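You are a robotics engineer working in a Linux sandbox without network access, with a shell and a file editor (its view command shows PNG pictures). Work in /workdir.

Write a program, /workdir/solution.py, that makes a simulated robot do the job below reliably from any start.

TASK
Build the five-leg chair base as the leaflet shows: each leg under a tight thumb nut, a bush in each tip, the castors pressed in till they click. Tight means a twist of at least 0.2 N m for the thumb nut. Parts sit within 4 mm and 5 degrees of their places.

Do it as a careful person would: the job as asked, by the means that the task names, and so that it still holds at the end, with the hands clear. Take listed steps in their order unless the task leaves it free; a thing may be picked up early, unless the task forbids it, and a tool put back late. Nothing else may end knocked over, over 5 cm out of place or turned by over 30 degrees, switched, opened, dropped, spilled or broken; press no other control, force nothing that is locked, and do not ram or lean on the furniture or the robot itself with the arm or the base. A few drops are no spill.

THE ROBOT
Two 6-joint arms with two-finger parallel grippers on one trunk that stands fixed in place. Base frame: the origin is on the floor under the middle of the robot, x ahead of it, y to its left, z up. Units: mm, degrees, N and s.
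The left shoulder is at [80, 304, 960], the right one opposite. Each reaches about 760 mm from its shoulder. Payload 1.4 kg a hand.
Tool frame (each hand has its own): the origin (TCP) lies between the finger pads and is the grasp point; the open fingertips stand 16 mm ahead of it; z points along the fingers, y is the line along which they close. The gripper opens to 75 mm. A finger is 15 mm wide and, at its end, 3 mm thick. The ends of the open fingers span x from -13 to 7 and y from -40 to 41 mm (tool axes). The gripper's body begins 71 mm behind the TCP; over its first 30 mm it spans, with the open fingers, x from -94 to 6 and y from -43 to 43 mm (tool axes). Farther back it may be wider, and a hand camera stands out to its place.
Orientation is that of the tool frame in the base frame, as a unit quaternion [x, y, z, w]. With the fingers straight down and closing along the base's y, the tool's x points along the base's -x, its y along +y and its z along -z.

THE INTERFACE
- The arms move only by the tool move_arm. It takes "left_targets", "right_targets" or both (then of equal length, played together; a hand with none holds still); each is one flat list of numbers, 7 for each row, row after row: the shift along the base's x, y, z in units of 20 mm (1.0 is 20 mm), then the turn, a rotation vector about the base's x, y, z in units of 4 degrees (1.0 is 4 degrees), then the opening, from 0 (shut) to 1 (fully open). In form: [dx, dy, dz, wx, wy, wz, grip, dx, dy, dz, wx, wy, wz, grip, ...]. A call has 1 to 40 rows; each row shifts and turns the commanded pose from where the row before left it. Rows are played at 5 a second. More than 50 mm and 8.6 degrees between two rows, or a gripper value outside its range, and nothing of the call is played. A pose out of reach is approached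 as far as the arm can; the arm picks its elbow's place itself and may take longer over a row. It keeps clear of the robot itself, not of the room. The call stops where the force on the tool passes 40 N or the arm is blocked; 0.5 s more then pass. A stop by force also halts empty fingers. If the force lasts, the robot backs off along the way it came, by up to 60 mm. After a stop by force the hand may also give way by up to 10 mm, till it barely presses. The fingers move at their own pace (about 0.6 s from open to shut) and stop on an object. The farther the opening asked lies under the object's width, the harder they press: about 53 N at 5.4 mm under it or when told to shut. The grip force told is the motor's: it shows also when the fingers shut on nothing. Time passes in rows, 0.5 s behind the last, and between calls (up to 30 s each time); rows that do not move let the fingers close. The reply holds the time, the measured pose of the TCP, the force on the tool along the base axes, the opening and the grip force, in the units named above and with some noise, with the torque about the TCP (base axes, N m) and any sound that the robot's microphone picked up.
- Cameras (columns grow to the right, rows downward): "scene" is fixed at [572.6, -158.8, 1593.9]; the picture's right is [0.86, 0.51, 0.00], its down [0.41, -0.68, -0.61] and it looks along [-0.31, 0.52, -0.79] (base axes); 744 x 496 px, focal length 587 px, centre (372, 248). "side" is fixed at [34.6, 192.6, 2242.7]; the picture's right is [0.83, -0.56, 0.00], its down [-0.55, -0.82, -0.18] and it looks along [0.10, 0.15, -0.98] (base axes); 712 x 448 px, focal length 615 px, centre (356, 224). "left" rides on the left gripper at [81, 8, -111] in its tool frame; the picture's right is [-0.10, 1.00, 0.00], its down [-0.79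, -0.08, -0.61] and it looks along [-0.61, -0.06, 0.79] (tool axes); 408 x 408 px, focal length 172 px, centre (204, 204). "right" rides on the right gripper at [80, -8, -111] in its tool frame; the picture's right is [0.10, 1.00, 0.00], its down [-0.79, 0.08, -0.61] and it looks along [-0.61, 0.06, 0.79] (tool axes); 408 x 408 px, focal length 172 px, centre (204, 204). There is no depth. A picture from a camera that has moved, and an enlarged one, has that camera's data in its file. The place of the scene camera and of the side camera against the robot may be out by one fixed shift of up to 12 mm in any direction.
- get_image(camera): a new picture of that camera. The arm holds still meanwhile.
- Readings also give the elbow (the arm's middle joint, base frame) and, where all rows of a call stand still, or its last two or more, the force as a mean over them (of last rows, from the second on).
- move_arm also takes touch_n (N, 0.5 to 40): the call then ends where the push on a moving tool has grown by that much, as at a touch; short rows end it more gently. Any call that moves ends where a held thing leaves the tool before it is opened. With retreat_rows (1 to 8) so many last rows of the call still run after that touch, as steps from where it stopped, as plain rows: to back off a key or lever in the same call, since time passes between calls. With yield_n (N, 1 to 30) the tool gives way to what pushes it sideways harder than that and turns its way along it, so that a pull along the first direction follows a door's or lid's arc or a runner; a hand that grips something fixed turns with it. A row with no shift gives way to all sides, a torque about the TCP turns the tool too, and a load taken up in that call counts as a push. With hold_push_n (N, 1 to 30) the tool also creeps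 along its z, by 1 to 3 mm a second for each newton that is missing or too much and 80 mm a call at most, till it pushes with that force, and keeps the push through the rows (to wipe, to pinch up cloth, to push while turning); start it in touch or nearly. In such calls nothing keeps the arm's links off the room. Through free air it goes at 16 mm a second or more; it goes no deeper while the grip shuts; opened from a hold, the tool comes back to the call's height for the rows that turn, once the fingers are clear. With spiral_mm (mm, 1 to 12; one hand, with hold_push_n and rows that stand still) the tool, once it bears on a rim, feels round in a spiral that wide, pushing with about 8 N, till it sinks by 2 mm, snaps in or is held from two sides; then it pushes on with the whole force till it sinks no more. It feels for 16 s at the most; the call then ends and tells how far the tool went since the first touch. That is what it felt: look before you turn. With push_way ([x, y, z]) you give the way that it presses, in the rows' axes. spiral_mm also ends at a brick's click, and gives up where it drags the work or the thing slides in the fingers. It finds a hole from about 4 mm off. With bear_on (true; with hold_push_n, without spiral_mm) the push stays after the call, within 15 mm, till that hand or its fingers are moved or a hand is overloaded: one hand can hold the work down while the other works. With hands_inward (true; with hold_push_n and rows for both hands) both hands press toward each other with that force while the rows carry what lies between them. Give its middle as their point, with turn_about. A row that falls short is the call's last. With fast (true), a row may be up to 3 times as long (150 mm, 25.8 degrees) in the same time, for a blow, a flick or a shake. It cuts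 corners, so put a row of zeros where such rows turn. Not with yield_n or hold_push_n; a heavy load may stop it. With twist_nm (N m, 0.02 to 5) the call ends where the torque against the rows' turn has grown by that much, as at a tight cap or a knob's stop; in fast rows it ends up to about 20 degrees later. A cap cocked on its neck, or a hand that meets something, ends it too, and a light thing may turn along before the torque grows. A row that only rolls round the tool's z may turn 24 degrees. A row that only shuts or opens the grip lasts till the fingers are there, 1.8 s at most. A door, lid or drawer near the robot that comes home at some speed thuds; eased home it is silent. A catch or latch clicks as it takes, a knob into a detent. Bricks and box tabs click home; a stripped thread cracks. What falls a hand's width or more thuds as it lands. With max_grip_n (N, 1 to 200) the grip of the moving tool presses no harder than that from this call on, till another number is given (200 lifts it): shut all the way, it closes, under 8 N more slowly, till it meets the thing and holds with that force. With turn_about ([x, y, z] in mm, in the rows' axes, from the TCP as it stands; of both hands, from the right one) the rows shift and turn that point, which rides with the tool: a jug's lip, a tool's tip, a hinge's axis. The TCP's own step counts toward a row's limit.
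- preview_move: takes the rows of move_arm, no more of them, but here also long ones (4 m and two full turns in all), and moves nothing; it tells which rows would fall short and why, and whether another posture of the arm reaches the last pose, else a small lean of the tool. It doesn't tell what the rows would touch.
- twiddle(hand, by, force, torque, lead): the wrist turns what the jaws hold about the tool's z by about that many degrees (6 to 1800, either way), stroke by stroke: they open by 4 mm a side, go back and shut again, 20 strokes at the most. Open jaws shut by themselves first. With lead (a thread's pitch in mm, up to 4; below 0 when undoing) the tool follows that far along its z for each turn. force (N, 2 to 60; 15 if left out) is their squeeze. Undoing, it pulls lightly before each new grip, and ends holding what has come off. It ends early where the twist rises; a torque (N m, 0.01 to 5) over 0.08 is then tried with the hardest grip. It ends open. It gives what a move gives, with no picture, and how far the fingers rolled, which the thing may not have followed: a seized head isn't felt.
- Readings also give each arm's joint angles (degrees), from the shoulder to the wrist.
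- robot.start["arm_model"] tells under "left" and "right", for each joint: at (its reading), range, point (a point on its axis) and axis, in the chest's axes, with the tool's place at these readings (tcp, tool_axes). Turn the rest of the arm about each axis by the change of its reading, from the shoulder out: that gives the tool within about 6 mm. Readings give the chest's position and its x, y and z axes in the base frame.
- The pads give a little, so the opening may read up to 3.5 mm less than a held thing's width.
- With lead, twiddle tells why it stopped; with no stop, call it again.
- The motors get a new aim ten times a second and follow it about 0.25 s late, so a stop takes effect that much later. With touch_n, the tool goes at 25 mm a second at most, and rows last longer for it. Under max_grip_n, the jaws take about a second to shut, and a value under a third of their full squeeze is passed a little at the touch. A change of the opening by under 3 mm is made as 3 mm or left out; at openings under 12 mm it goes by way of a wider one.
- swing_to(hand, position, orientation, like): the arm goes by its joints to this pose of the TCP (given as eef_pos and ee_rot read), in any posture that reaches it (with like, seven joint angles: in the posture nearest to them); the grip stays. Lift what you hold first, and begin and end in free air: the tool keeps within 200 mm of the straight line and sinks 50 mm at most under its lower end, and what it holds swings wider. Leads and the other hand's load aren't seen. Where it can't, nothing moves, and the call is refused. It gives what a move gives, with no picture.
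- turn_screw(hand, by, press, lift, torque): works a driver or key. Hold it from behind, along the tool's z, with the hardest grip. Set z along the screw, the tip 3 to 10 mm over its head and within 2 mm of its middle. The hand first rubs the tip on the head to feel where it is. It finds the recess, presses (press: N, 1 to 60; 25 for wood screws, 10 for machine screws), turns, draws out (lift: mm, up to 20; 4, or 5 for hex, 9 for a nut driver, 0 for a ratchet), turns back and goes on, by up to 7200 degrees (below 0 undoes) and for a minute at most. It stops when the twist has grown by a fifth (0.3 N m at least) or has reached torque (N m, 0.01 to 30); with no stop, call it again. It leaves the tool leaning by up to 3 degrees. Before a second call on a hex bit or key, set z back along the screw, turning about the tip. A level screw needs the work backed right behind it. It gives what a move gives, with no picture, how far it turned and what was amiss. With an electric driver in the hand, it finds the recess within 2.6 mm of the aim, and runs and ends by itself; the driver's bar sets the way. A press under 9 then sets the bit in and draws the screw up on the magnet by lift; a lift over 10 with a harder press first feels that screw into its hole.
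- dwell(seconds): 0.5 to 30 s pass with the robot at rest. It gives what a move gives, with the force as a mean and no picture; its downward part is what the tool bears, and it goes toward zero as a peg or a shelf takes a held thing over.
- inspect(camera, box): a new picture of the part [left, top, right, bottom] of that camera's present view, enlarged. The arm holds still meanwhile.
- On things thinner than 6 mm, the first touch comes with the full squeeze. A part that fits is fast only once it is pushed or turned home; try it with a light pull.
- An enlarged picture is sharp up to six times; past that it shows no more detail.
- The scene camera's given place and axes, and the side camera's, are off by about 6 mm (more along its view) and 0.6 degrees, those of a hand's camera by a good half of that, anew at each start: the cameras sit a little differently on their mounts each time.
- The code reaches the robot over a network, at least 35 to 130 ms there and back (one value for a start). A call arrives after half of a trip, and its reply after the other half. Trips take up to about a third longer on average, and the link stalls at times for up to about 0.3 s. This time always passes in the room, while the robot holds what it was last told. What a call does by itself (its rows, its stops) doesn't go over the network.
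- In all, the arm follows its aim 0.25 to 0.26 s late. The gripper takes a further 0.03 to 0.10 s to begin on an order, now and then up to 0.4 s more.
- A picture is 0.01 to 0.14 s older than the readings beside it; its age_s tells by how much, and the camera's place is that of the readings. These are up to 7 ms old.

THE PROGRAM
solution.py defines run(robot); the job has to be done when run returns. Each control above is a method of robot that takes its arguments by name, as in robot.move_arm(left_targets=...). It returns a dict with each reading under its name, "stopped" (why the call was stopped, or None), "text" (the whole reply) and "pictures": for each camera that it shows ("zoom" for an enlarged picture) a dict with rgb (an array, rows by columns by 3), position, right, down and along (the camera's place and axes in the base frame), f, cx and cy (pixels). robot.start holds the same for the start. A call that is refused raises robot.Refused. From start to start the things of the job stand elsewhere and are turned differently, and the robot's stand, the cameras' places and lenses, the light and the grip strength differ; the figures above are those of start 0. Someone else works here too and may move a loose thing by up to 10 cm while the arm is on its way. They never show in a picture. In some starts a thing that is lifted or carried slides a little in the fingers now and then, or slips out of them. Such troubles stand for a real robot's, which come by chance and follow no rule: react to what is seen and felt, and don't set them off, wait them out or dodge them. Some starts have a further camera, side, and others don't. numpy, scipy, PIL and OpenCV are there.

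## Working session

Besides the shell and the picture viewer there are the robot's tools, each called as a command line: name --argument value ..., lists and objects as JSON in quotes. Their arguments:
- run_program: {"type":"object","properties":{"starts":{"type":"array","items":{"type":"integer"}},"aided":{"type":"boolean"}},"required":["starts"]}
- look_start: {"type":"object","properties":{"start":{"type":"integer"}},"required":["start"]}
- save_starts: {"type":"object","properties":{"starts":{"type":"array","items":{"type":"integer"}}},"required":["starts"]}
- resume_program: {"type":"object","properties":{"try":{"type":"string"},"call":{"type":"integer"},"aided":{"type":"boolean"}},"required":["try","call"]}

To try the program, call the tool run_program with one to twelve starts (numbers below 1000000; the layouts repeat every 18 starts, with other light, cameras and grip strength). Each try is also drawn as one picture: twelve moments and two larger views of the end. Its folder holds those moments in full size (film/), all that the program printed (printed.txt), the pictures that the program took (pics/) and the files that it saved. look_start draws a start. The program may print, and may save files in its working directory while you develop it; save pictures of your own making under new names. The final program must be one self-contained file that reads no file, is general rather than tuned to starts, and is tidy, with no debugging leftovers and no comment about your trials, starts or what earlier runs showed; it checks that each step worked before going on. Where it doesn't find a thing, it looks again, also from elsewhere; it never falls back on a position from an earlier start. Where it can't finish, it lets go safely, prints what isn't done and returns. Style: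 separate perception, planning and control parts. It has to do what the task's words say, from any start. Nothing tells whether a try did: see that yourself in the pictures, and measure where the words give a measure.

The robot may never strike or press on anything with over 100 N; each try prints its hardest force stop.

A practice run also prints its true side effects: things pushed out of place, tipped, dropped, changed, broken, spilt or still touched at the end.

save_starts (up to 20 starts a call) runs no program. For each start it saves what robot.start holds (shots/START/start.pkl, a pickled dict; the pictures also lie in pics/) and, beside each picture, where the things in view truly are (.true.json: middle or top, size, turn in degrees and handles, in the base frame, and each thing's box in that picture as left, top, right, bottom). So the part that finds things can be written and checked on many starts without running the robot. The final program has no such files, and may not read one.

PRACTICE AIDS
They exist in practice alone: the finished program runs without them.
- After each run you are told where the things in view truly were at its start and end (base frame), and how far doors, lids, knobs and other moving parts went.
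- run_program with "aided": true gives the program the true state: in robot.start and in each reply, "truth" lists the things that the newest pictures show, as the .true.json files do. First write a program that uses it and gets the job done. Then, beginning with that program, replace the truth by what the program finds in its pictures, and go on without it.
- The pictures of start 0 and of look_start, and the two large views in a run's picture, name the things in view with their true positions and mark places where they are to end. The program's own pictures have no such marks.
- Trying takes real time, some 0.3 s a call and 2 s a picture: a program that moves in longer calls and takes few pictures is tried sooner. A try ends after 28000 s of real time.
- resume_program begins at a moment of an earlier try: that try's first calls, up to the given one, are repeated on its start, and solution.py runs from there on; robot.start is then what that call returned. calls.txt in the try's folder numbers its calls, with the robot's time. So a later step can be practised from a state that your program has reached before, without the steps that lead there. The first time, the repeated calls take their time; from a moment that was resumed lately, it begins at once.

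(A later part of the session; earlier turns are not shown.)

```bash
cd /workdir; cat m/40_parts.py m/45_scene.py
```

```text
# =============================================================================
# Perception: finding and telling apart the loose parts
# =============================================================================

ORDER = ("leg", "nut", "bush", "castor")
ROUND = ("nut", "bush")
MIDDLES = {"leg": np.array([0, 0, 11.0]), "nut": np.array([0, 0, 11.0]), "bush": np.array([0, 0, 19.0]),
           "castor": CASTOR_AXLE}
SIZES = {"leg": 90.0, "nut": 15.0, "bush": 20.0, "castor": 50.0}       # of a ball round the middle
# The ways in which a part can lie, as a turn and the height of its middle; the handiest comes first.
RESTS = {kind: np.array([shift(z=height) @ turn @ shift(*-MIDDLES[kind]) for turn, height in ways])
         for kind, ways in {
             "leg": [(turn_x(0), 11), (turn_x(90), 13.2), (turn_x(180), 11), (turn_x(270), 13.2)],
             "nut": [(turn_x(0), 11), (turn_y(90), 13.3), (turn_x(180), 5)],
             "bush": [(turn_x(0), 19), (turn_y(77.3), 12.3), (turn_x(180), 3)],
             "castor": [(turn_y(47.3), 26), (turn_y(-88), 25.6), (turn_x(90), 24.4), (turn_x(-90), 24.4)]}.items()}


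def middle(part):
    return transform(part.pose, MIDDLES[part.kind])


def best_views(views, place):
    """Up to four views, each of another camera, that show the surroundings of a place best."""
    ring = place + transform(turn_z(np.arange(0, 360, 30.0))[:, None], [[15, 0, 0], [35, 0, 15]]).reshape(-1, 3)
    rated = [(view.shows(view.project(ring)).mean(), view) for view in views]
    chosen = {}
    for share, view in sorted(rated, key=lambda entry: -entry[0] ** 3 * entry[1].scale(place)):
        if share > 0.6 and len(chosen) < 4:
            chosen.setdefault(view.camera, view)
    return list(chosen.values())


def rate_poses(views, shape, poses, offsets, tolerance):
    """How well a shape's edges agree with the views, for each pose shifted by each offset."""
    scores = np.zeros((len(poses), len(offsets)))
    place = transform(poses, shape.points[::16]).mean((0, 1))
    every = 1 + (len(poses) > 20)
    for view in views:
        if not view.shows(view.project(place)):
            continue
        eyes = transform(inverse(poses), view.camera.position)
        points, tangents = shape.edges(eyes)
        owners, edges = np.indices(points.shape[:2])[:, :, ::every].reshape(2, -1)
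        points = points[owners, edges]
        shown = ~blocked(points + CHAMFER_DEPTH * unit(eyes[owners] - points), eyes[owners], shape.solids)
        owners, points, tangents = owners[shown], points[shown], tangents[edges[shown]]
        pixels, _, normals = edge_normals(view, transform(poses[owners], points[:, None])[:, 0],
                                          (poses[owners, :3, :3] @ tangents[..., None])[..., 0])
        responses = view.responses(int(np.clip(round(tolerance * view.scale(place)), 3, 15)))
        rows, columns = responses.shape[1:]
        layers = np.round(heading(normals) / 22.5).astype(int) % 8
        cells = layers * rows * columns + np.floor(pixels).astype(int) @ [1, columns]
        steps = np.round(view.project(place + offsets) - view.project(place)).astype(int) @ [1, columns]
        values = responses.take(cells[:, None] + steps, mode="clip").astype(np.float32) - 0.15
        values[~view.shows(pixels)] = 0
        scores += every * np.add.reduceat(values, np.searchsorted(owners, np.arange(len(poses))))
    return scores


def best_rated(views, kind, poses, offsets, bonus=0.0):
    """The pose, shifted by one of the offsets, at which a part agrees best with the views."""
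    scores = rate_poses(views, SHAPES[kind], poses, offsets, 2.5) + bonus
    pose, offset = np.unravel_index(scores.argmax(), scores.shape)
    return shift(*offsets[offset]) @ poses[pose]


def stands(kind, pose):
    """Whether a round part has its axis upright, so that its heading does not matter."""
    return kind in ROUND and abs(pose[2, 2]) > 0.99


def spun(kind, rest, step):
    return turn_z(np.arange(0, 1 if stands(kind, rest) else 360, step)) @ rest


def fit_part(views, kind, pose, freedom, screens):
    """A part fitted from a first guess, with its support; its merit is what it explains less what it lacks."""
    part = Body(kind, pose)
    reach = np.clip(3 * max(view.scale(part.position) for view in views), 4, 10)
    fit = Fit(views, [part], {part: freedom}, (reach, 0.7 * reach, 0.5 * reach, 2, 2), screens)
    above_clutter = rate_poses(views, part.shape, part.pose[None], np.zeros((1, 3)), 3.0)[0, 0]
    part.merit, part.support = (fit.hits[part] - 0.4 * fit.seen[part] + above_clutter) / len(views), fit.support()
    return part


def ways_to_lie(kind):
    """Stacks of poses in which a thing may lie round a spot on the floor; a leg has one end there."""
    if kind == "wheels":
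        return [shift(z=25 + 10 * np.sin(np.radians(2 * lean))) @ turn_z(np.arange(0, span, step)) @ turn_x(lean)
                for lean, span, step in ((0, 180, 15), (15, 360, 15), (35, 360, 20), (72, 360, 45), (90, 1, 1))]
    ends, step = ((-69, 69), 5) if kind == "leg" else ((0,), 15)
    return [np.concatenate([spun(kind, shift(end) @ rest, step) for end in ends]) for rest in RESTS[kind]]


def guesses(views, kind, place, reach, floor):
    """The best pose, with its rating, for each way in which a thing can lie on the floor round this place."""
    step = max(reach / 7, 1.5)
    x, y = grid(*[np.arange(-reach, reach + 0.1, step)] * 2)
    spots = place + np.c_[x, y, 0 * x]
    margins = (2, 22) if kind == "wheels" else (2,)
    offsets = np.unique(np.concatenate([np.c_[x, y, floor.top(spots, m) - place[2]] for m in margins]), axis=0)
    found = []
    for poses in ways_to_lie(kind):
        scores = rate_poses(views, SHAPES[kind], shift(*place) @ poses, offsets, max(3.0, step))
        pose, offset = np.unravel_index(scores.argmax(), scores.shape)
        found.append((scores.max() / len(views), shift(*place + offsets[offset]) @ poses[pose]))
    return sorted(found, key=lambda guess: -guess[0])


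def most_telling(parts):
    return max(parts, key=lambda part: part.merit, default=None)


def could_lie(poses, screens):
    """Which poses of a castor have its stem neither buried nor in the air with nothing under it."""
    solids = [solid for body in screens for solid in body.solids()]
    stems = transform(poses, [[0, 0, 3 - CASTOR_STEM], [0, 0, -5], [0, 0, 15]])
    over_axle = stems[:, 0, 2] - transform(poses, CASTOR_AXLE)[:, 2]
    borne = (abs(poses[:, 2, 1]) > 0.6) | (abs(over_axle + 19) < 12) | inside(stems, solids, 9).any(1)
    return borne & ~inside(stems[:, :2], solids, -3.5).any(1)


def castor_on(views, wheels, screens):
    """The castor that has its wheels at this pose, by a search for its stem all round the axle."""
    spin, flip = grid(np.arange(0, 360, 6.0), np.array([0, 180]))
    poses = wheels @ turn_y(spin) @ turn_z(flip) @ shift(*-CASTOR_AXLE)
    scores = rate_poses(views, SHAPES["castor"], poses, np.zeros((1, 3)), 3.0)[:, 0]
    scores += 15 * len(views) * could_lie(poses, screens)
    return most_telling(fit_part(views, "castor", poses[k], loosely(2, 3), screens) for k in np.argsort(-scores)[:3])


def best_guess(views, kind, poses, screens):
    """Fits guesses as lying just so, and the best of them also as leaning, and returns the best part."""
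    if kind == "wheels":
        wheels = most_telling(fit_part(views, kind, pose, loosely(5, 10), screens) for pose in poses)
        wheels = fit_part(views, kind, wheels.pose, loosely(4, 8), screens)
        return castor_on(views, wheels.pose, screens) if wheels.support > 0.4 else wheels
    part = most_telling(fit_part(views, kind, pose, sliding(4, 0 if stands(kind, pose) else 8), screens)
                        for pose in poses)
    if 0.25 < part.support < 0.88:
        leaning = fit_part(views, kind, part.pose, loosely(4, 8), screens)
        if leaning.support > part.support + 0.07 and leaning.merit > 1.1 * part.merit:
            return leaning
    return part


def believable(part, screens):
    """Whether a fitted part shows well enough, and not where another is."""
    others = [solid for body in screens if body.kind in ORDER for solid in body.solids()]
    return (part.kind in ORDER and part.support > (0.6 if part.kind == "leg" else 0.5) and part.merit > 22
            and inside(part.points(), others, 1).mean() < 0.2)


def identify(views, place, floor, screens, again=True):
    """The part that shows round a place on the floor, or None; a doubtful one is sought again round itself."""
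    rated = {thing: guesses(views, thing, place, 32 if thing == "wheels" else 14, floor)
             for thing in ("leg", "nut", "bush", "wheels")}
    enough = max(0.5 * max(found[0][0] for found in rated.values()), 14)
    parts = [best_guess(views, thing, [pose for score, pose in found[:3] if score > 0.75 * found[0][0]], screens)
             for thing, found in rated.items() if found[0][0] > enough]
    best = most_telling(parts)
    if again and best and best.kind in ROUND and 0.4 < best.support < 0.72:
        parts.append(identify(views, np.r_[middle(best)[:2], place[2]], floor, screens, False))
    return most_telling(part for part in parts if part and believable(part, screens))


def refit(views, part, screens):
    """A known part fitted anew, as it lay or, if that tells clearly more, shifted or with its stem elsewhere."""
    if part.kind == "castor":
        found = fit_part(views, "castor", part.pose, np.diag([4, 4, 1, 2, 2, 6]), screens)
        if part.pose[2, 2] > 0.97:
            return found
        other = castor_on(views, found.pose @ shift(*CASTOR_AXLE), screens)
        return other if other.merit > found.merit + 15 and could_lie(other.pose[None], screens)[0] else found
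    found = best_guess(views, part.kind, [part.pose], screens)
    if found.support > 0.75:
        return found
    x, y = grid(*[np.arange(-14, 14.1, 2.0)] * 2)
    poses = about_upright(middle(part), np.arange(-9, 10, 3.0)) @ part.pose
    shifted = best_rated(views, part.kind, poses, np.c_[x, y, 0 * x])
    return most_telling([found, best_guess(views, part.kind, [shifted], screens)])


def held_part(views, kind, tool, holds, screens):
    """The part in the fingers, from guesses at its pose in the tool frame; if they fit badly, from a search."""
    def fitted(hold, spreads):
        pose = tool @ hold
        for some in (views[:1], views[1:] if kind != "leg" else views)[:len(views)]:
            part = fit_part(some, kind, pose, hinged(pinch, pose[:3, 3], spreads), screens)
            pose = part.pose
        return part

    pinch = tool @ shift(z=10)
    part = most_telling(fitted(hold, [1.5, 1, 1, 0.5, 1.5, 0.5]) for hold in holds)
    if part.support > 0.7:
        return part
    x, z = grid(*[np.arange(-12, 12.1, 2.0)] * 2)
    spins = np.arange(-180, 180, 6.0) if kind != "leg" else np.arange(-30, 31, 2.0)
    poses = pinch @ turn_y(spins) @ inverse(pinch) @ tool @ holds[0]
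    pose = best_rated(views[1:] or views, kind, poses, np.c_[x, 0 * x, z] @ tool[:3, :3].T, -abs(spins[:, None]) / 15)
    other = fitted(inverse(tool) @ pose, [3, 1.5, 3, 3, 5, 3])
    return other if other.merit > part.merit + 10 else part


def racked_castor(views, hole, screens):
    """The castor that stands in the rack's hole at this place, or None."""
    poses = shift(*hole - UP) @ turn_z(np.arange(0, 360, 6.0)) @ turn_y(2)
    scores = rate_poses(views, SHAPES["castor"], poses, np.zeros((1, 3)), 3.0)
    part = fit_part(views, "castor", poses[scores.argmax()], np.diag([0.3, 0.3, 0.1, 1, 1, 6]), screens)
    return part if believable(part, screens) and part.support > 0.55 and length(part.position - hole) < 4 else None


def pegged_bush(views, peg, screens):
    """The bush that stands on the peg at this place, or None."""
    part = fit_part(views, "bush", shift(*peg), sliding(2, 0), screens)
    return part if believable(part, screens) and part.support > 0.6 and length(part.position - peg) < 3 else None


def solid_corners(solid):
    pose, half, is_round = solid
    angles = np.radians(np.arange(15, 360, 30) if is_round else np.arange(45, 360, 90))
    ring = np.c_[np.cos(angles), np.sin(angles)] * (1.03 if is_round else np.sqrt(2))
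    return transform(pose, np.array([(x, y, z) for x, y in ring for z in (-1, 1)]) * half)


def stir(views, places, solids):
    """How much the views show at each place of edges that run all ways and are not those of the solids."""
    total, count = np.zeros(len(places)), np.zeros(len(places))
    for view in views:
        if view.shows(view.project(places)).mean() < 0.02:
            continue
        covered = view.hidden.copy()
        for solid in solids:
            view.cover(covered, solid_corners(solid), 3)
        across, down = view.slopes()
        products = [(a * b).sum(2) for a, b in ((across, across), (across, down), (down, down))]
        power = products[0] + products[2] + 1e-9
        weight = np.clip((np.sqrt(power) - 0.02) / 0.04, 0, 1) * (covered == 0) / power
        xx, xy, yy = (cv2.GaussianBlur(product * weight, (0, 0), 8 * view.scale(places.mean(0)))
                      for product in products)
        pixels = view.project(places)
        clear = view.shows(pixels) & (view.sample(covered, pixels[None])[0] == 0)
        weaker_way = (xx + yy) / 2 - np.hypot((xx - yy) / 2, xy)
        total += clear * np.sqrt(np.maximum(view.sample(weaker_way, pixels[None])[0], 0))
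        count += clear
    return total / (count + 0.3)


def find_parts(views, scene, centre, half, thorough=False):
    """Finds anew the loose parts in a square round the centre; if thorough, also faint ones and those on the hub."""
    square = inverse(shift(*centre) @ turn_z(heading(scene.board.pose[:3, 0])))
    for part in [part for part in scene.loose if abs(transform(square, middle(part))[:2]).max() < half]:
        near = best_views(views, middle(part))
        if near and scene.place_under(part.kind, part.pose) is None:
            scene.loose.remove(part)
            part = refit(near, part, scene.bodies())
            if believable(part, scene.bodies()) and part.support > 0.62:
                scene.loose.append(part)
    for homes, finder in ((RACK_HOLES, racked_castor), (PEGS, pegged_bush)):
        for home in transform(scene.board.pose, homes):
            near = abs(transform(square, home)[:2]).max() < half + 20 and best_views(views, home)
            part = near and finder(near, home, scene.bodies())
            scene.loose += [part] if part else []
    x, y = grid(*[np.arange(-half - 12, half + 12.1, 3.0)] * 2)
    places = transform(inverse(square), np.c_[x, y, 0 * x])
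    floor = Relief(scene.level - BOARD_THICKNESS).plus([scene.board] + scene.assembly() * thorough)
    places[:, 2] = floor.top(places)
    on_board = transform(inverse(scene.board.pose), places)
    untried, signs = (on_board[:, 0] > -BOARD_HALF[0] - 45) & (on_board[:, 1] < BOARD_HALF[1] + 12), None
    for _ in range(30):
        if signs is None:
            known = [scene.mount, scene.leaflet, *scene.loose] + scene.assembly() * (not thorough)
            solids = scene.board.solids()[1:] + [solid for body in known for solid in body.solids()]
            signs = stir(views, places + 14 * UP, solids)
        best = (signs * untried).argmax()
        if signs[best] * untried[best] < (0.15 if thorough else 0.27):
            return
        untried &= length(places - places[best]) > 20
        near = best_views(views, places[best])
        part = near and identify(near, places[best], floor, scene.bodies())
        if part:
            scene.loose.append(part)
            signs = None


# =============================================================================
# Perception: what is known of the work place
# =============================================================================

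PLACES = range(5)
SPOKES = turn_z(72.0 * np.array(PLACES))
BEARERS = {"leg": (), "nut": (), "bush": ("leg",), "castor": ("leg", "bush")}
# The point of a part that meets the stud or enters the hole first.
TIPS = {"leg": np.array([LEG_HOLE, 0, 0]), "nut": np.zeros(3), "bush": np.zeros(3), "castor": -CASTOR_STEM * UP}
# How far above its seat a part meets the stud or the rim.
ENTRY = {"leg": STUD_TOP - CHANNEL_FLOOR, "nut": STUD_TOP - CHANNEL_FLOOR - LEG_HEIGHT, "bush": BUSH_BODY,
         "castor": CASTOR_STEM}
# How far a part in its seat may be shifted along and turned about the axes at its tip.
PLAY = {"leg": [0.7, 0.7, 1, 0.5, 0.5, 1.5], "nut": [0.6, 0.6, 2, 0.5, 0.5, 0], "bush": [0.6, 0.6, 2, 1, 1, 0],
        "castor": [0.6, 0.6, 2, 1, 1, 5]}


class Scene:
    """The fixtures, the parts that lie about, and those that are fitted (by kind and place)."""

    def __init__(self, board, hub, leaflet):
        self.board, self.hub, self.leaflet = board, hub, leaflet
        self.mount = Body("mount", np.eye(4))
        self.loose, self.fitted = [], {}
        self.fast = set()           # the nuts that were felt tight and the castors that clicked
        self.surveyed = False
        self.settle()

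    @property
    def level(self):
        return self.board.position[2]

    def settle(self):
        """Maps the things that do not move."""
        self.ground = Relief(self.level - BOARD_THICKNESS).plus(
            [self.board, self.leaflet, self.mount, Body("offside", self.board.pose)])

    def assembly(self):
        return [self.hub, *self.fitted.values()]

    def bodies(self):
        return [self.board, *self.assembly(), *self.loose]

    def relief(self, without=()):
        """The heights of all but the given bodies; before the survey, all lies under a blanket."""
        relief = self.ground.plus([body for body in self.assembly() + self.loose if body not in without])
        if not self.surveyed:
            relief.heights = np.maximum(relief.heights, self.level + 90)
        return relief

    def seat(self, kind, place):
        """The pose in which a part of this kind is to end at that place."""
        spoke = self.hub.pose @ SPOKES[place]
        if kind == "leg":
            return spoke @ shift(STUD_RADIUS - LEG_HOLE, 0, CHANNEL_FLOOR)
        if kind == "nut":
            return spoke @ shift(STUD_RADIUS, 0, CHANNEL_FLOOR + LEG_HEIGHT)
        if kind == "bush":
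            return self.fitted["leg", place].pose @ shift(LEG_SOCKET, 0, LEG_HEIGHT - BUSH_BODY)
        return shift(*self.fitted["bush", place].position + BUSH_HEIGHT * UP) @ turn_z(heading(spoke[:3, 0]))

    def offset(self, kind, place, pose):
        """Where the tip of a part with this pose is, from where it is to end."""
        return transform(pose, TIPS[kind]) - transform(self.seat(kind, place), TIPS[kind])

    def is_home(self, kind, place, pose):
        turn = difference(pose, self.seat(kind, place))[3:5 if kind in ROUND else 6]
        return length(self.offset(kind, place, pose)) < 2.6 and length(turn) < 3.5

    def could_sit(self, part, place):
        """Whether the pose of a fitted leg or bush lies within the play of its seat."""
        swing = difference(part.pose, self.seat(part.kind, place))[5] * (part.kind == "leg")
        return length(self.offset(part.kind, place, part.pose)) < 1.8 and abs(swing) < 2

    def fit(self, part, place):
        """Notes a part as fitted; a leg keeps the slight swing about its stud with which it was seen."""
        seat = self.seat(part.kind, place)
        swing = np.clip(difference(part.pose, seat)[5], -1.5, 1.5) * (part.kind == "leg")
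        part.pose = about_upright(transform(seat, TIPS[part.kind]), swing) @ seat
        self.fitted[part.kind, place] = part

    def place_under(self, kind, pose):
        """The open place in whose seat a part with this pose stands, if there is one."""
        for place in self.open_places(kind):
            offset = self.offset(kind, place, pose)
            if length(offset[:2]) < 3.5 and offset[2] < ENTRY[kind] + 2 and pose[2, 2] > 0.97:
                return place
        return None

    def overhangs(self, hubs):
        """How far each socket lies beyond the board's edge, for one or many poses of the hub."""
        sockets = transform(inverse(self.board.pose) @ hubs, transform(SPOKES, [SOCKET_RADIUS, 0, 0]))
        return (abs(sockets[..., :2]) - BOARD_HALF).max(-1)

    def open_places(self, kind):
        """The places that lack a part of this kind and have what must be there before it."""
        before = ORDER[:ORDER.index(kind)]
        return [place for place in PLACES if (kind, place) not in self.fitted
                and all((other, place) in self.fitted for other in before)]

    def missing(self, kind):
        """How many parts of this kind are nowhere known."""
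        return len(PLACES) - sum(body.kind == kind for body in self.bodies())

    def supply(self, kind):
        """The loose parts of a kind; of too many, the most clearly seen."""
        parts = sorted((part for part in self.loose if part.kind == kind), key=lambda part: -part.merit)
        return parts[:len(parts) + self.missing(kind)]

    def drop_phantoms(self):
        """Forgets faintly seen parts of which there would be too many."""
        self.loose = [part for part in self.loose if part.support > 0.72 or part in self.supply(part.kind)]

    def carry(self, motion, but=()):
        """Moves the hub and all that is fitted to it."""
        for body in self.assembly():
            if body not in but:
                body.pose = motion @ body.pose


def occupant(views, scene, kind, place):
    """The part of this kind that best explains the views of a seat, be it home or not."""
    seat = scene.seat(kind, place)
    tip, poses = transform(seat, TIPS[kind]), seat[None]
    if kind == "leg":
        yaw, pitch = grid(np.arange(-30, 31, 3.0), np.arange(0, 10, 3.0))
        poses = about_upright(tip, yaw) @ seat @ shift(LEG_SOCKET) @ turn_y(pitch) @ shift(-LEG_SOCKET)
    if kind == "castor":
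        poses = about_upright(tip, np.arange(0, 360, 6.0)) @ seat
    rough = best_rated(views[1:] or views, kind, poses, np.outer(np.arange(0, ENTRY[kind] + 1, 1.5), UP))
    home, other = (fit_part(views if kind == "leg" else views[1:] or views, kind, pose,
                            hinged(pose @ shift(*TIPS[kind]), pose[:3, 3], PLAY[kind]), scene.bodies())
                   for pose in (seat, rough))
    return other if other.merit > home.merit + 6 else home
```

```bash
cd /workdir; cat m/50_space.py m/55_grasps.py
```

```text
# =============================================================================
# Planning: free space and routes
# =============================================================================

class Relief:
    """The height of whatever stands at each place of a grid."""

    CELL, CORNER, SIZE = 2.0, np.array([-400.0, -800.0]), np.array([700, 1000])

    def __init__(self, heights):
        self.heights = np.broadcast_to(np.float32(heights), self.SIZE).copy()
        self._widened = {}

    def _cells(self, points):
        return np.clip(np.round((points[..., :2] - self.CORNER) / self.CELL), 0, self.SIZE - 1).astype(int)

    def plus(self, bodies):
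        relief = Relief(self.heights)
        for solid in (solid for body in bodies for solid in body.solids()):
            middle, reach = solid[0][:3, 3], abs(solid[0][:3, :3]) @ solid[1]
            low, high = self._cells(middle - reach), self._cells(middle + reach) + 1
            rows, columns = grid(np.arange(low[0], high[0]), np.arange(low[1], high[1]))
            starts = np.c_[self.CORNER + self.CELL * np.c_[rows, columns], np.zeros(len(rows))]
            enter, leave = crossing(solid, starts, np.tile(UP, (len(rows), 1)))
            relief.heights[rows, columns] = np.maximum(relief.heights[rows, columns], leave * (leave > enter))
        return relief

    def top(self, points, margin=0):
        """The greatest height within margin of each point."""
        if margin not in self._widened:
            across = 2 * int(margin / self.CELL) + 1
            disc = cv2.getStructuringElement(cv2.MORPH_ELLIPSE, (across, across))
            self._widened[margin] = cv2.dilate(self.heights, disc)
        cells = self._cells(points)
        return self._widened[margin][cells[..., 0], cells[..., 1]]

    def gap(self, poses, points, margin):
        """How far the points, at each of the poses, are above all within margin of them."""
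        placed = transform(poses, points)
        return (placed[..., 2] - self.top(placed, margin)).min(-1)


def joint_line(start, goal, step=6.5):
    count = int(abs(goal - start).max() / step) + 1
    return start + np.linspace(0, 1, count + 1)[1:, None] * (goal - start)


def raised(errors, tool, heights):
    """The poses that high over a tool pose, each drawn in as far as it takes not to stretch the elbow more."""
    inward = unit((shoulder(errors.side) - tool[:3, 3]) * [1, 1, 0])
    tools = shift(z=np.asarray(heights))[..., None, :, :] @ shift(*np.outer(inward, np.arange(0, 60, 1.5))) @ tool
    elbows = np.minimum(errors.joints_for(tools)[..., 2], min(errors.joints_for(tool)[2], STRETCHED))
    return np.take_along_axis(tools, elbows.argmax(-1)[..., None, None, None], -3)[..., 0, :, :]


def plan_route(errors, start, goal, points, relief):
    """Joint readings that take the hand (its points, tool frame) up, across and down, no higher than needed."""
    def rise(joints, height):
        tool = errors.links(joints)[-1]
        lift = height - transform(tool, points)[:, 2].min()
        if lift < 3:
            return joints[None]
        lifts = np.linspace(0, lift, int(lift / 22) + 2)[1:]
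        return np.r_[[joints], within_limits(errors.joints_for(raised(errors, tool, lifts)))]

    for height in relief.heights.min() + np.arange(40, 320, 20):
        up, down = rise(start, height), rise(goal, height)[::-1]
        for via in (down[0], np.r_[up[-1, 0], down[0, 1:]], np.r_[down[0, 0], up[-1, 1:]]):
            dense = np.r_[joint_line(up[-1], via, 2), joint_line(via, down[0], 2)]
            if relief.gap(errors.links(dense)[-1], points, 20).min() > 14:
                return np.r_[up[1:], joint_line(up[-1], via), joint_line(via, down[0]), down[1:]]
    raise Trouble("there is no free way for the arm")


def hand_pose(side, reach, swing, height, roll=0.0, tilt=0.0, tilt_way=0.0):
    """A tool pose by its place round the shoulder; the fingers tilt outward, or tilt_way from that."""
    foot = shoulder(side) * [1, 1, 0]
    return (shift(*foot) @ turn_z(swing) @ shift(reach, 0, height) @ turn_z(tilt_way) @ turn_y(-tilt)
            @ turn_z(roll - tilt_way) @ FINGERS_DOWN)


# =============================================================================
# Planning: grasps, and the chain of picks and puts that brings a part to its seat
# =============================================================================

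class Grasps:
    """Ways to pinch a kind of part: poses of the tool in its frame, all round some closing lines.

    A line is a frame whose y runs between the pads, the width there, how far ahead
    of the TCP it may lie between the fingers (the best first), and a cost.
    """

    PAD_MIDDLE = -1.5

    def __init__(self, kind, lines):
        rows = []
        for (frame, width, aheads, cost), flip in itertools.product(lines, (0, 180)):
            points = np.r_[finger_points(width + 4), hand_points("left", width + 4)]
            for rank, ahead in enumerate(aheads):
                pinch = np.array([self.PAD_MIDDLE, 0, ahead])
                poses = frame @ turn_y(np.arange(0, 360, 10.0)) @ turn_z(flip) @ shift(*-pinch)
                clear = ~inside(transform(poses, points), SHAPES[kind].solids, 1.4).any(1)
                rows += [(pose, pinch, width, cost + 1.2 * rank) for pose in poses[clear]]
        self.poses, self.pinches, self.widths, self.costs = (np.array(column) for column in zip(*rows))


# A leg is best held near its hole, where a catch on the stud has no lever to turn it in the fingers.
GRASPS = {
    "leg": Grasps("leg", [(shift(-42, 0, 13.5), 24.8, (14,), 0)]
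                  + [(shift(x, 0, 11) @ turn_x(roll), width, (11, 16), cost)
                     for x, cost in ((-20, 5), (10, 14), (40, 18)) for roll, width in ((0, 24.8), (90, 22))]),
    "nut": Grasps("nut", [(shift(z=11), 26.2, (9, 12, 14.5), 0)]),
    "bush": Grasps("bush", [(shift(z=19), 24.1, (9.5, 12.5), 0), (shift(z=6), 16.7, (11,), 3)]),
    "castor": Grasps("castor", [(shift(*CASTOR_AXLE) @ shift(-8), 48.6, (8,), 0),
                                (shift(*CASTOR_AXLE), 48.6, (8, 15), 1)]
                     + [(shift(*CASTOR_AXLE) @ shift(y=y) @ turn_y(-spin) @ turn_z(90), 50, (10,), 4)
                        for y in (-17, 17) for spin in (0, 47, -88)])}
RELEASE = {"leg": 6.0, "nut": 0.0, "bush": 8.0, "castor": 0.0}      # from this height a part drops home by itself
STROKE = 95.0               # a nut is turned from this roll of the hand to its opposite
REGRASP_COST, HOPELESS = 12.0, 150.0


def hand_roll(side, tools):
    """How far tools that point down are turned from having the camera toward the shoulder."""
    return wrap(heading(-tools[..., :3, 0]) - heading(tools[..., :3, 3] - shoulder(side)))


def reach_costs(arm, tools):
    """How awkward tool poses are for the arm; infinite where it does not reach them."""
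    joints = arm.errors.joints_for(tools)
    room = np.minimum(joints - JOINT_LOW, JOINT_HIGH - joints)
    strain = (np.maximum(1 - room / [10, 15, 28, 15, 35, 12], 0) ** 2).sum(-1)
    strain += 5 * np.maximum(1 - room[..., 2] / 12, 0) ** 2
    tilt, lean = angle_between(tools[..., :3, 2], -UP), joints[..., 4] - 90
    return np.where((room >= 0).all(-1), 3 * strain + (tilt / 40) ** 2 + (lean / 50) ** 2, np.inf)


def clearance_costs(side, tools, opening, relief):
    """How cramped the hand is at tool poses; infinite where it would touch something."""
    fingers, hand = finger_points(opening), hand_points(side, opening)
    costs = np.where(relief.gap(tools, fingers, 2) > 1.2, 0.0, np.inf)
    for points, margin, height, cost in ((hand, 4, 3, np.inf), (fingers, 4, 2, 3), (fingers, 8, 2, 1),
                                         (hand, 8, 7, 4), (hand, 16, 12, 1.5)):
        left = np.flatnonzero(np.isfinite(costs))
        costs[left] += np.where(relief.gap(tools[left], points, margin) > height, 0, cost)
    return costs


def pose_costs(arm, tools, openings, relief):
    """The cost of putting the tool at each of any array of poses."""
    shape, openings = tools.shape[:-2], np.broadcast_to(openings, tools.shape[:-2]).ravel()
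    tools, costs = tools.reshape(-1, 4, 4), np.full(len(openings), np.inf)
    near = np.flatnonzero((tools[:, 2, 2] < -0.37) & (length(tools[:, :3, 3] - shoulder(arm.side)) < 790))
    for some in np.array_split(near, len(near) // 4000 + 1):
        costs[some] = reach_costs(arm, tools[some])
        some = some[np.isfinite(costs[some])]
        for opening in np.unique(openings[some]):
            alike = some[openings[some] == opening]
            costs[alike] += clearance_costs(arm.side, tools[alike], opening, relief)
    return costs.reshape(shape)


def lookout(arm, point, distance, aside, relief):
    """A tool pose from which the hand's camera sees the point clear of the fingers, at an angle aside; or None."""
    slant, roll, share = grid(np.arange(-12, 55, 6.0), np.arange(-90, 91, 45.0), np.array([1, 0.85, 0.7]))
    tools = (shift(*point) @ turn_z(heading(point - shoulder(arm.side))) @ turn_y(-slant) @ turn_x(aside)
             @ shift(z=distance * share) @ turn_z(roll) @ turn_y(12) @ FINGERS_DOWN @ shift(-80, 0, 111))
    costs = reach_costs(arm, tools) + (slant / 30) ** 2 + abs(roll) / 60 + 15 * (1 - share)
    costs[relief.gap(tools, np.r_[finger_points(FULL_OPENING), hand_points(arm.side, FULL_OPENING)], 25) < 20] = np.inf
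    return tools[costs.argmin()] if np.isfinite(costs.min()) else None


def twins(part):
    """The poses that a part may be said to have: all those round its axis, if it is round."""
    if part.kind not in ROUND:
        return part.pose[None]
    upward = part.pose[2, :3]
    return part.pose @ turn_z(heading(upward) * (abs(upward[2]) < 0.9) + np.arange(0, 360, 15.0))


def free_spots(scene, relief, kind):
    """Places on the board with room round them: some that both arms reach, and some by the left one."""
    x, y = grid(*[np.arange(-half + 32, half - 31, 12.0) for half in BOARD_HALF])
    places = transform(scene.board.pose, np.c_[x, y, 0 * x])
    radii = np.array([length((places - shoulder(side))[:, :2]) for side in MIRROR])
    least = 36 if kind == "castor" else 24
    cramped = sum(relief.top(places, margin) > scene.level + 1 for margin in (least + 12, least + 28))
    spots = []
    for remoteness, count in ((radii.max(0), 7 * (kind != "leg")), (abs(radii[0] - 380), 3 + 5 * (kind == "leg"))):
        ranks = np.where(relief.top(places, least) > scene.level + 1, np.inf, remoteness + 35 * cramped)
        for _ in range(count):
            if np.isfinite(ranks.min()):
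                spots.append(places[ranks.argmin()])
                ranks[length(places - spots[-1]) < 40 + 30 * (kind == "leg")] = np.inf
    return spots


# Turns by which a part may be let go askew, to topple into its way of lying.
TOPPLES = {"leg": [turn_x(-28), turn_x(28)], "nut": [], "bush": [], "castor": [turn_y(-32)]}


def stagings(scene, relief, kind, rests):
    """Poses in which a part can be put down, the numbers of the states they lead to, and which are askew."""
    shape, yaws, rows = SHAPES[kind], turn_z(np.arange(0, 360, 15.0)), []
    points = shape.edges(np.array([0, 0, 500.0]))[0][::3]
    for spot, number in itertools.product(free_spots(scene, relief, kind), rests):
        rest, first = RESTS[kind][number], len(rows)
        poses = shift(*spot) @ yaws @ rest
        under = relief.top(transform(poses, points), 10)
        roomy = (under < scene.level + 1).all(1) & ((under < scene.level - 1).mean(1) < 0.15)
        for yaw, pose in zip(yaws[roomy], poses[roomy]):
            state = first if stands(kind, rest) else len(rows)
            rows.append((pose, state, False))
            for topple in TOPPLES[kind] * (len(rests) > 2 and number == 0):
                askew = topple @ rest
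                askew[:3, 3] += transform(rest, MIDDLES[kind]) - transform(askew, MIDDLES[kind])
                askew[2, 3] += 3 - transform(askew, points)[:, 2].min()
                rows.append((shift(*spot) @ yaw @ askew, state, True))
    poses, states, askew = zip(*rows) if rows else ((), (), ())
    return np.reshape(poses, (-1, 4, 4)), np.array(states, int), np.array(askew, bool)


class Pick:
    """A planned pick: the tool's pose, the opening, and the part's pose in the tool frame once the pads bear."""

    def __init__(self, planner, cost, arm, part, pose, number, skew, opening):
        grasps = GRASPS[part.kind]
        self.planner, self.cost, self.arm, self.part, self.opening = planner, cost, arm, part, opening
        self.pinch, self.width = grasps.pinches[number], grasps.widths[number]
        self.hold, self.twin = inverse(grasps.poses[number]), inverse(part.pose) @ pose
        self.tools = (pose @ grasps.poses[number] @ shift(*self.pinch) @ skew @ shift(*-self.pinch))[None]


class Planner:
    """Finds by value iteration what it costs to get a part of one kind from each grasp to an open seat.

    With no open seat the aim is only to get it out of the way. A wide planner also
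    tries the unusual ways of lying.
    """

    # Turns of the hand about its x and z away from a true grasp; the part gives way to the pads.
    SKEWS = {False: ([0], [0]), True: ([-20, -12, 0, 12, 20], [-30, -15, 0, 15, 30])}

    def __init__(self, scene, arms, kind, places, wide=False):
        self.scene, self.arms, self.kind, self.relief = scene, arms, kind, scene.relief()
        rests = range(len(RESTS[kind]) if wide else 1 + (kind == "castor"))
        self.stagings, states, askew = stagings(scene, self.relief, kind, rests)
        seats = [(place, pose) for place in places for pose in twins(Body(kind, scene.seat(kind, place)))]
        self.places, self.seats = [place for place, _ in seats], np.reshape([pose for _, pose in seats], (-1, 4, 4))
        grasps = GRASPS[kind]
        seat = {arm: self._seat_costs(arm, grasps.poses, grasps.widths).min(0, initial=np.inf) for arm in arms}
        put = {arm: self._put_costs(arm, grasps.poses, grasps.widths) for arm in arms}
        self.onward = np.full(len(states), np.inf if places else 0.0) + 10 * askew
        for _ in range(5):
            self.holding = {arm: np.minimum(seat[arm], (put[arm] + self.onward[:, None]).min(0, initial=np.inf))
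                            + grasps.costs for arm in arms}
            if places:
                picks = np.min([(put[arm] + self.holding[arm]).min(1) for arm in arms], 0)
                values = np.full(len(states), np.inf)
                np.minimum.at(values, states[~askew], picks[~askew])
                self.onward = REGRASP_COST + values[states] + 10 * askew

    def _put_costs(self, arm, grasps, widths):
        return pose_costs(arm, shift(z=0.5) @ self.stagings[:, None] @ grasps, widths + 16, self.relief)

    def _seat_costs(self, arm, grasps, widths):
        kind, tools = self.kind, self.seats[:, None] @ grasps
        costs = pose_costs(arm, shift(z=RELEASE[kind]) @ tools, widths + 10, self.relief)
        left = np.isfinite(costs)
        costs[left] += reach_costs(arm, shift(z=ENTRY[kind] + 12) @ tools[left])
        costs += angle_between(abs(grasps[:, :3, 1]), np.array([0, 1.0, 0])) ** 2 / 20
        costs += (angle_between(grasps[:, :3, 2], -UP) / (12 if kind == "castor" else 16)) ** 2
        if kind == "nut":
            costs[:, angle_between(grasps[:, :3, 2], -UP) > 6] = np.inf
            return costs + abs(hand_roll(arm.side, tools) - STROKE) / 25
        camera_behind = transform(grasps, [80, 0, -111])[:, 0] > 0
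        return costs + {"leg": 3, "bush": 0, "castor": 6}[kind] * camera_behind

    def best_pick(self, part, skewed=False, relief=None, failures=()):
        """The pick of this part that leads to a seat most cheaply, if there is one."""
        grasps, poses, best = GRASPS[self.kind], twins(part), None
        leans, rolls = grid(*map(np.array, self.SKEWS[skewed]))
        skews, skew_costs = turn_x(leans) @ turn_z(rolls), (leans / 9) ** 2 + (rolls / 14) ** 2
        for arm, (spare, cost) in itertools.product(self.arms, ((18, 0), (11, 2.5))):
            tilts = angle_between((poses[:, None] @ grasps.poses)[..., :3, 2], -UP)
            twin, number = np.nonzero(np.isfinite(self.holding[arm]) & (tilts < 72))
            tools = poses[twin] @ grasps.poses[number] @ shift(*grasps.pinches[number].T)
            slant = 90 - angle_between(tools[:, :3, 1], UP)
            tools = tools[:, None] @ skews @ shift(*-grasps.pinches[number].T)[:, None]
            openings = grasps.widths[number] + spare
            costs = pose_costs(arm, tools, openings[:, None], relief or self.relief) + skew_costs + cost
            costs += (self.holding[arm][number] + (slant / 15) ** 2)[:, None]
            for failed in failures:
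                costs += 15 * (abs(tools - failed)[..., :3, :] < [0.35, 0.35, 0.35, 15]).all((-1, -2))
            if costs.min(initial=np.inf) < (best.cost if best else HOPELESS):
                row, column = np.unravel_index(costs.argmin(), costs.shape)
                best = Pick(self, costs.min(), arm, part, poses[twin[row]], number[row], skews[column], openings[row])
        return best

    def destination(self, arm):
        """Where the arm best takes what it holds: the place (None for the board) and the part's pose there."""
        grasp, width = inverse(arm.hold)[None], np.array([arm.width])
        put, seat = self._put_costs(arm, grasp, width)[:, 0], self._seat_costs(arm, grasp, width)[:, 0]
        put = put + np.minimum(self.onward, 1e3)
        if seat.min(initial=np.inf) < put.min(initial=np.inf):
            return self.places[seat.argmin()], self.seats[seat.argmin()]
        return None, self.stagings[put.argmin()] if np.isfinite(put).any() else self._any_way_down(arm)

    def _any_way_down(self, arm):
        """A pose just over the board, or over where it came from, for a part that lies oddly in the fingers."""
        spots = np.array([middle(arm.load), *free_spots(self.scene, self.relief, self.kind)])
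        number, tilt, roll = grid(np.arange(len(spots)), np.arange(0, 61, 15.0), np.arange(-105, 106, 15.0))
        turns = turn_z(heading(spots[number] - shoulder(arm.side))) @ turn_y(-tilt) @ turn_z(roll) @ FINGERS_DOWN
        tools = shift(*(spots[number] - transform(turns @ arm.hold, MIDDLES[self.kind])).T) @ turns
        tools = np.r_[tools, [arm.load.pose @ inverse(arm.hold)]]
        points = np.r_[arm.points(), finger_points(arm.width + 16)]
        tools = shift(z=3 - self.relief.gap(tools, points, 5)) @ tools
        heights = transform(tools @ arm.hold, MIDDLES[self.kind])[:, 2]
        return tools[(reach_costs(arm, tools) + heights).argmin()] @ arm.hold


class Drag:
    """A planned pull with the shut fingertips on a part that is too far off for a pinch."""

    opening = 0.0

    def __init__(self, cost, arm, part, tools):
        self.cost, self.arm, self.part, self.tools = cost, arm, part, tools


def plan_drag(arms, part, relief):
    """The drag that brings the part nearest to an arm, if there is one; the relief is without the part."""
    outline, drag = part.points(), None
    top = np.r_[outline[:, :2].mean(0), outline[:, 2].max()]
    arm = min(arms, key=lambda arm: length(top - shoulder(arm.side)))
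    away = unit((top - shoulder(arm.side)) * [1, 1, 0])
    tilt, roll, beyond = grid(np.arange(30, 68, 1.5), np.arange(-100, 101, 10.0), np.arange(0, 16.1, 2))
    turns = turn_z(heading(away)) @ turn_y(-tilt) @ turn_z(roll) @ FINGERS_DOWN
    tips = transform(turns, finger_points(0)[:8])
    lowest = tips[np.arange(len(tips)), tips[..., 2].argmin(1)]
    tools = shift(*(top + beyond[:, None] * away - lowest).T) @ turns
    costs = pose_costs(arm, tools, 0.0, relief) - 1.5 * beyond
    tools, costs = tools[np.isfinite(costs)], costs[np.isfinite(costs)]
    for turn, distance in itertools.product(np.arange(-75, 76, 15.0), (20, 35, 50)):
        moves = np.linspace(0, -distance, 4)[:, None] * transform(turn_z(turn), away)
        if len(tools) and relief.top(outline + moves[1:, None], 2).max() < outline[:, 2].min() + 3:
            paths = shift(*moves.T) @ tools[:, None]
            totals = costs + pose_costs(arm, paths[:, 1:], 0.0, relief).mean(1) + 0.4 * moves[-1] @ away
            if totals.min() < (drag.cost if drag else np.inf):
                drag = Drag(totals.min(), arm, part, paths[totals.argmin()])
    return drag


def next_move(scene, planner, part, failures, depth=0):
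    """The pick of a part, or else what has to come first: a drag, or the pick of a part that is in the way."""
    arms, others = planner.arms, [other for other in scene.loose if other is not part]
    move = planner.best_pick(part, True, None, failures)
    if move or depth > 2:
        return move
    wanted = planner.best_pick(part, True, scene.relief(without=others))
    drag = plan_drag(arms, part, scene.relief(without=[part]))
    if not wanted:
        wanted = plan_drag(arms, part, scene.relief(without=scene.loose))
        if drag and drag.cost < wanted.cost + 8:
            return drag
    if wanted:
        near = [other for other in others if length(other.position - part.position) < 300]
        clashing = [other for other in near if np.isinf(
            clearance_costs(wanted.arm.side, wanted.tools, wanted.opening, Relief(0.0).plus([other]))).any()]
        for other in sorted(clashing or near, key=lambda other: length(other.position - part.position))[:2]:
            move = move or next_move(scene, Planner(scene, arms, other.kind, [], True), other, failures, depth + 1)
    return move or drag


def obstructs(part, kind, seat):
    """Whether a loose part lies where one of this kind comes down to a seat."""
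    solids = [solid for height in (0, 15, 30) for solid in Body(kind, shift(z=height) @ seat).solids()]
    return inside(part.points(), solids, 1).mean() > 0.05


def choose_move(scene, arms, kind, places, failures):
    """What is best done next to fit a part of this kind at one of the places; the plain ways are tried first."""
    parts = scene.supply(kind)
    begun = [(part, place) for part in parts if (place := scene.place_under(kind, part.pose)) is not None]
    if begun:
        parts, places = [begun[0][0]], [begun[0][1]]
    for other in scene.loose * (not begun):
        if any(obstructs(other, kind, scene.seat(kind, place)) for place in places):
            if move := next_move(scene, Planner(scene, arms, other.kind, [], True), other, failures):
                return move
    for wide in (False, True):
        planner = Planner(scene, arms, kind, places, wide)
        for skewed in (False, True):
            picks = [pick for part in parts if (pick := planner.best_pick(part, skewed, None, failures))]
            if picks:
                return min(picks, key=lambda pick: pick.cost)
    moves = (next_move(scene, planner, part, failures) for part in parts)
    return next((move for move in moves if move), None)


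# =============================================================================
# Planning: where the hub has to stand
# =============================================================================

SAFE_OVERHANG = 25.0        # pressing on a socket farther beyond the board's edge would tip the jig


def hub_costs(scene, hubs):
    """How ill each of these poses of the hub suits the work that is left, which is mostly the left arm's."""
    def over(values, limit):
        return np.maximum(values - limit, 0)

    foot = transform(scene.mount.pose, shoulder("left"))
    studs, sockets = (length((transform(hubs, transform(SPOKES, [radius, 0, 0])) - foot)[..., :2])
                      for radius in (STUD_RADIUS, SOCKET_RADIUS))
    no_nut, no_castor = (np.array([(kind, place) not in scene.fitted for place in PLACES])
                         for kind in ("nut", "castor"))
    tipping = over(scene.overhangs(hubs), SAFE_OVERHANG - 12) * (1.0 if scene.fitted else 0.15)
    costs = over(studs, 460) @ no_nut + (over(sockets, 588) + over(190, sockets) + tipping) @ no_castor
    wheels = transform(SPOKES, [(x, y, 0) for x in (150, 190, 230) for y in (-25, 0, 25)]).reshape(-1, 3)
    for margin, cost in ((4, 60), (12, 20), (22, 6)):
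        costs += cost * (scene.ground.top(transform(hubs, wheels), margin) > scene.level + 58).any(1)
    return costs


def hub_goal(scene):
    """The shift that brings the hub to a clearly better place without sweeping anything along, or None."""
    moves = np.c_[(*grid(*[np.arange(-150, 151, 6.0)] * 2), np.zeros(51 ** 2))]
    costs = hub_costs(scene, shift(*moves.T) @ scene.hub.pose) + 0.05 * length(moves)
    others, outline = Relief(0.0).plus([scene.board, scene.leaflet, *scene.loose]), scene.hub.points()[::2]
    before = others.top(outline, 8) > scene.level + 3
    for share in (0.25, 0.5, 0.75, 1.0):
        touched = others.top(outline + share * moves[:, None], 8) > scene.level + 3
        costs += 8 * (touched & ~before).any(1)
    return moves[costs.argmin()] if costs[length(moves).argmin()] - costs.min() > 7 else None


def hub_grasp(scene, arm, way):
    """A tool pose and the width there for sliding the hub that way: at its ring or, once legs hide that, at a leg."""
    centre, legs = scene.hub.position, [scene.fitted["leg", place] for place in PLACES if ("nut", place) in scene.fast]
    if legs:
        grasps, width = GRASPS["leg"], 24.8
        tools = np.concatenate([leg.pose @ grasps.poses[grasps.widths == width] for leg in legs])
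        costs = abs(np.cross(tools[:, :3, 3] - centre, unit(way))[:, 2]) / 8 + (tools[:, 2, 3] - centre[2]) / 2
    else:
        tilt, roll, height = grid(np.arange(0, 41, 4.0), np.arange(-30, 31, 6.0), np.arange(42, 47, 1.0))
        tools = (shift(*centre) @ shift(z=height) @ turn_z(heading(centre - shoulder(arm.side)) + roll)
                 @ turn_y(-tilt) @ FINGERS_DOWN @ shift(-Grasps.PAD_MIDDLE, 0, -12))
        costs, width = 2 * height + abs(roll) / 15, 59.0
    costs += pose_costs(arm, tools, width + 11, scene.relief()) + reach_costs(arm, shift(*way) @ tools)
    if np.isinf(costs.min()):
        raise Trouble("the hub cannot be reached")
    return tools[costs.argmin()], width
```

```bash
cd /workdir; grep -l "spiral_mm" -r --include=*.py . | head -20; grep -n "spiral_mm\|hold_push_n" -r --include=*.py . | grep -v "^./runs" | head -20; ls runs | sed 's/_start.*//' | uniq -c | tr '\n' ' '; cat show.py jl.py; cat x/j5.py
```

```text
./runs/011_start4/solution.py
      1 002       1 003       1 005       3 006       2 007       1 008       1 009       1 010       1 011       1 012       1 013       1 014       1 015       1 016       1 017       1 018       1 019       1 020       1 021       1 022       1 023       1 024       1 025      11 027       9 028       9 029       2 030       2 031       2 032       6 033       8 034       3 035       1 036       1 037       3 038       1 039 import sys,re
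f=sys.argv[1];a=int(sys.argv[2]) if len(sys.argv)>2 else 0;b=int(sys.argv[3]) if len(sys.argv)>3 else 10**9
n=0;prev=None;c=0
for l in open(f'runs/{f}/out.txt'):
    m=re.search(r'(?:#|CK )(\d+)',l)
    if m:n=int(m.group(1))
    if not a<=n<=b: continue
    l=l.rstrip().replace('; the commanded pose is now the measured one','').replace('stopped in ','').replace(' hand)',')').replace('-0.0 ','0 ').replace(' 0.0',' 0').replace('[0.0','[0')
    k=re.sub(r'[\d.]+','',l) if '!!' in l else None
    if k and k==prev: c+=1;continue
    if c: print('   (x%d)'%c);c=0
    prev=k;print(l[:230])
import pickle,sys,numpy as np,glob
np.set_printoptions(precision=1,suppress=True,linewidth=250)
d=glob.glob('runs/'+sys.argv[1]+'*')[0];log=pickle.load(open(d+'/log.pkl','rb'));base=int(sys.argv[4]) if len(sys.argv)>4 else 0
s=sys.argv[5] if len(sys.argv)>5 else 'left'
for n in range(int(sys.argv[2]),int(sys.argv[3])+1):
    name,k,r=log[n-base]
    if 'time_s' not in r or name in('get_image','inspect'): print(n,name);continue
    t=np.reshape(k.get(s+'_targets',np.zeros(7)),(-1,7))
    print(n,len(t),'d',(t[:,:6].sum(0)*[20,20,20,4,4,4]),'p',np.array(r[s+'_eef_pos']),'q',np.array(r[s+'_joint angles']),'F',np.round(r[s+'_contact_force']).astype(int),(r['stopped'] or '')[15:50])
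def main(R):
    W=Workshop(R);arm=W.arms['left'];arm.anchor()
    np.set_printoptions(precision=2,suppress=True,linewidth=250,sign=' ',floatmode='fixed')
    bias=np.array([0,-.2,-.3,.1,0,0])
    q0=backward('left',hand_pose('left',472,-15,885,tilt=3));P(q0)
    arm.send(np.array(list(joint_line(arm.joints,q0))+[q0]*2),25)
    def test(tag,rows):
        arm.send(np.array([arm.joints+bias]*2));arm.send(np.array([q0+bias]*3));c=backward('left',arm.command);Q=[]
        for k in range(10):
            arm.call('move_arm',left_targets=np.ravel(rows(k)).tolist());Q.append(arm.joints-c)
        Q=np.array(Q);P('%-10s'%tag,'J3',Q[:,2],'sd of change',np.diff(Q,axis=0).std(0))
    g=25/75;Z=[0,0,0,0,0,0,g]
    def R7(i,v): r=list(Z);r[i]+=v;return r
    test('zero',lambda k:[Z]*3)
    test('grip',lambda k:[R7(6,.1*(k%2==0))]*3)
    for v in (.1,.3,.6,1,2,4): test('y %g'%v,lambda k:[R7(1,v/20),R7(1,-v/20),Z])
    for v in (.05,.2,.5): test('rz %g'%v,lambda k:[R7(5,v/4),R7(5,-v/4),Z])
    test('y 1 +10',lambda k:[R7(1,1/20),R7(1,-1/20)]+[Z]*10)
    test('y 1 x10',lambda k:[R7(1,1/20),R7(1,-1/20)]*10+[Z])
    test('y1 one',lambda k:[R7(1,(-1)**k/20)])
    test('grip1',lambda k:[R7(6,.1*(k%2==0))])
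```

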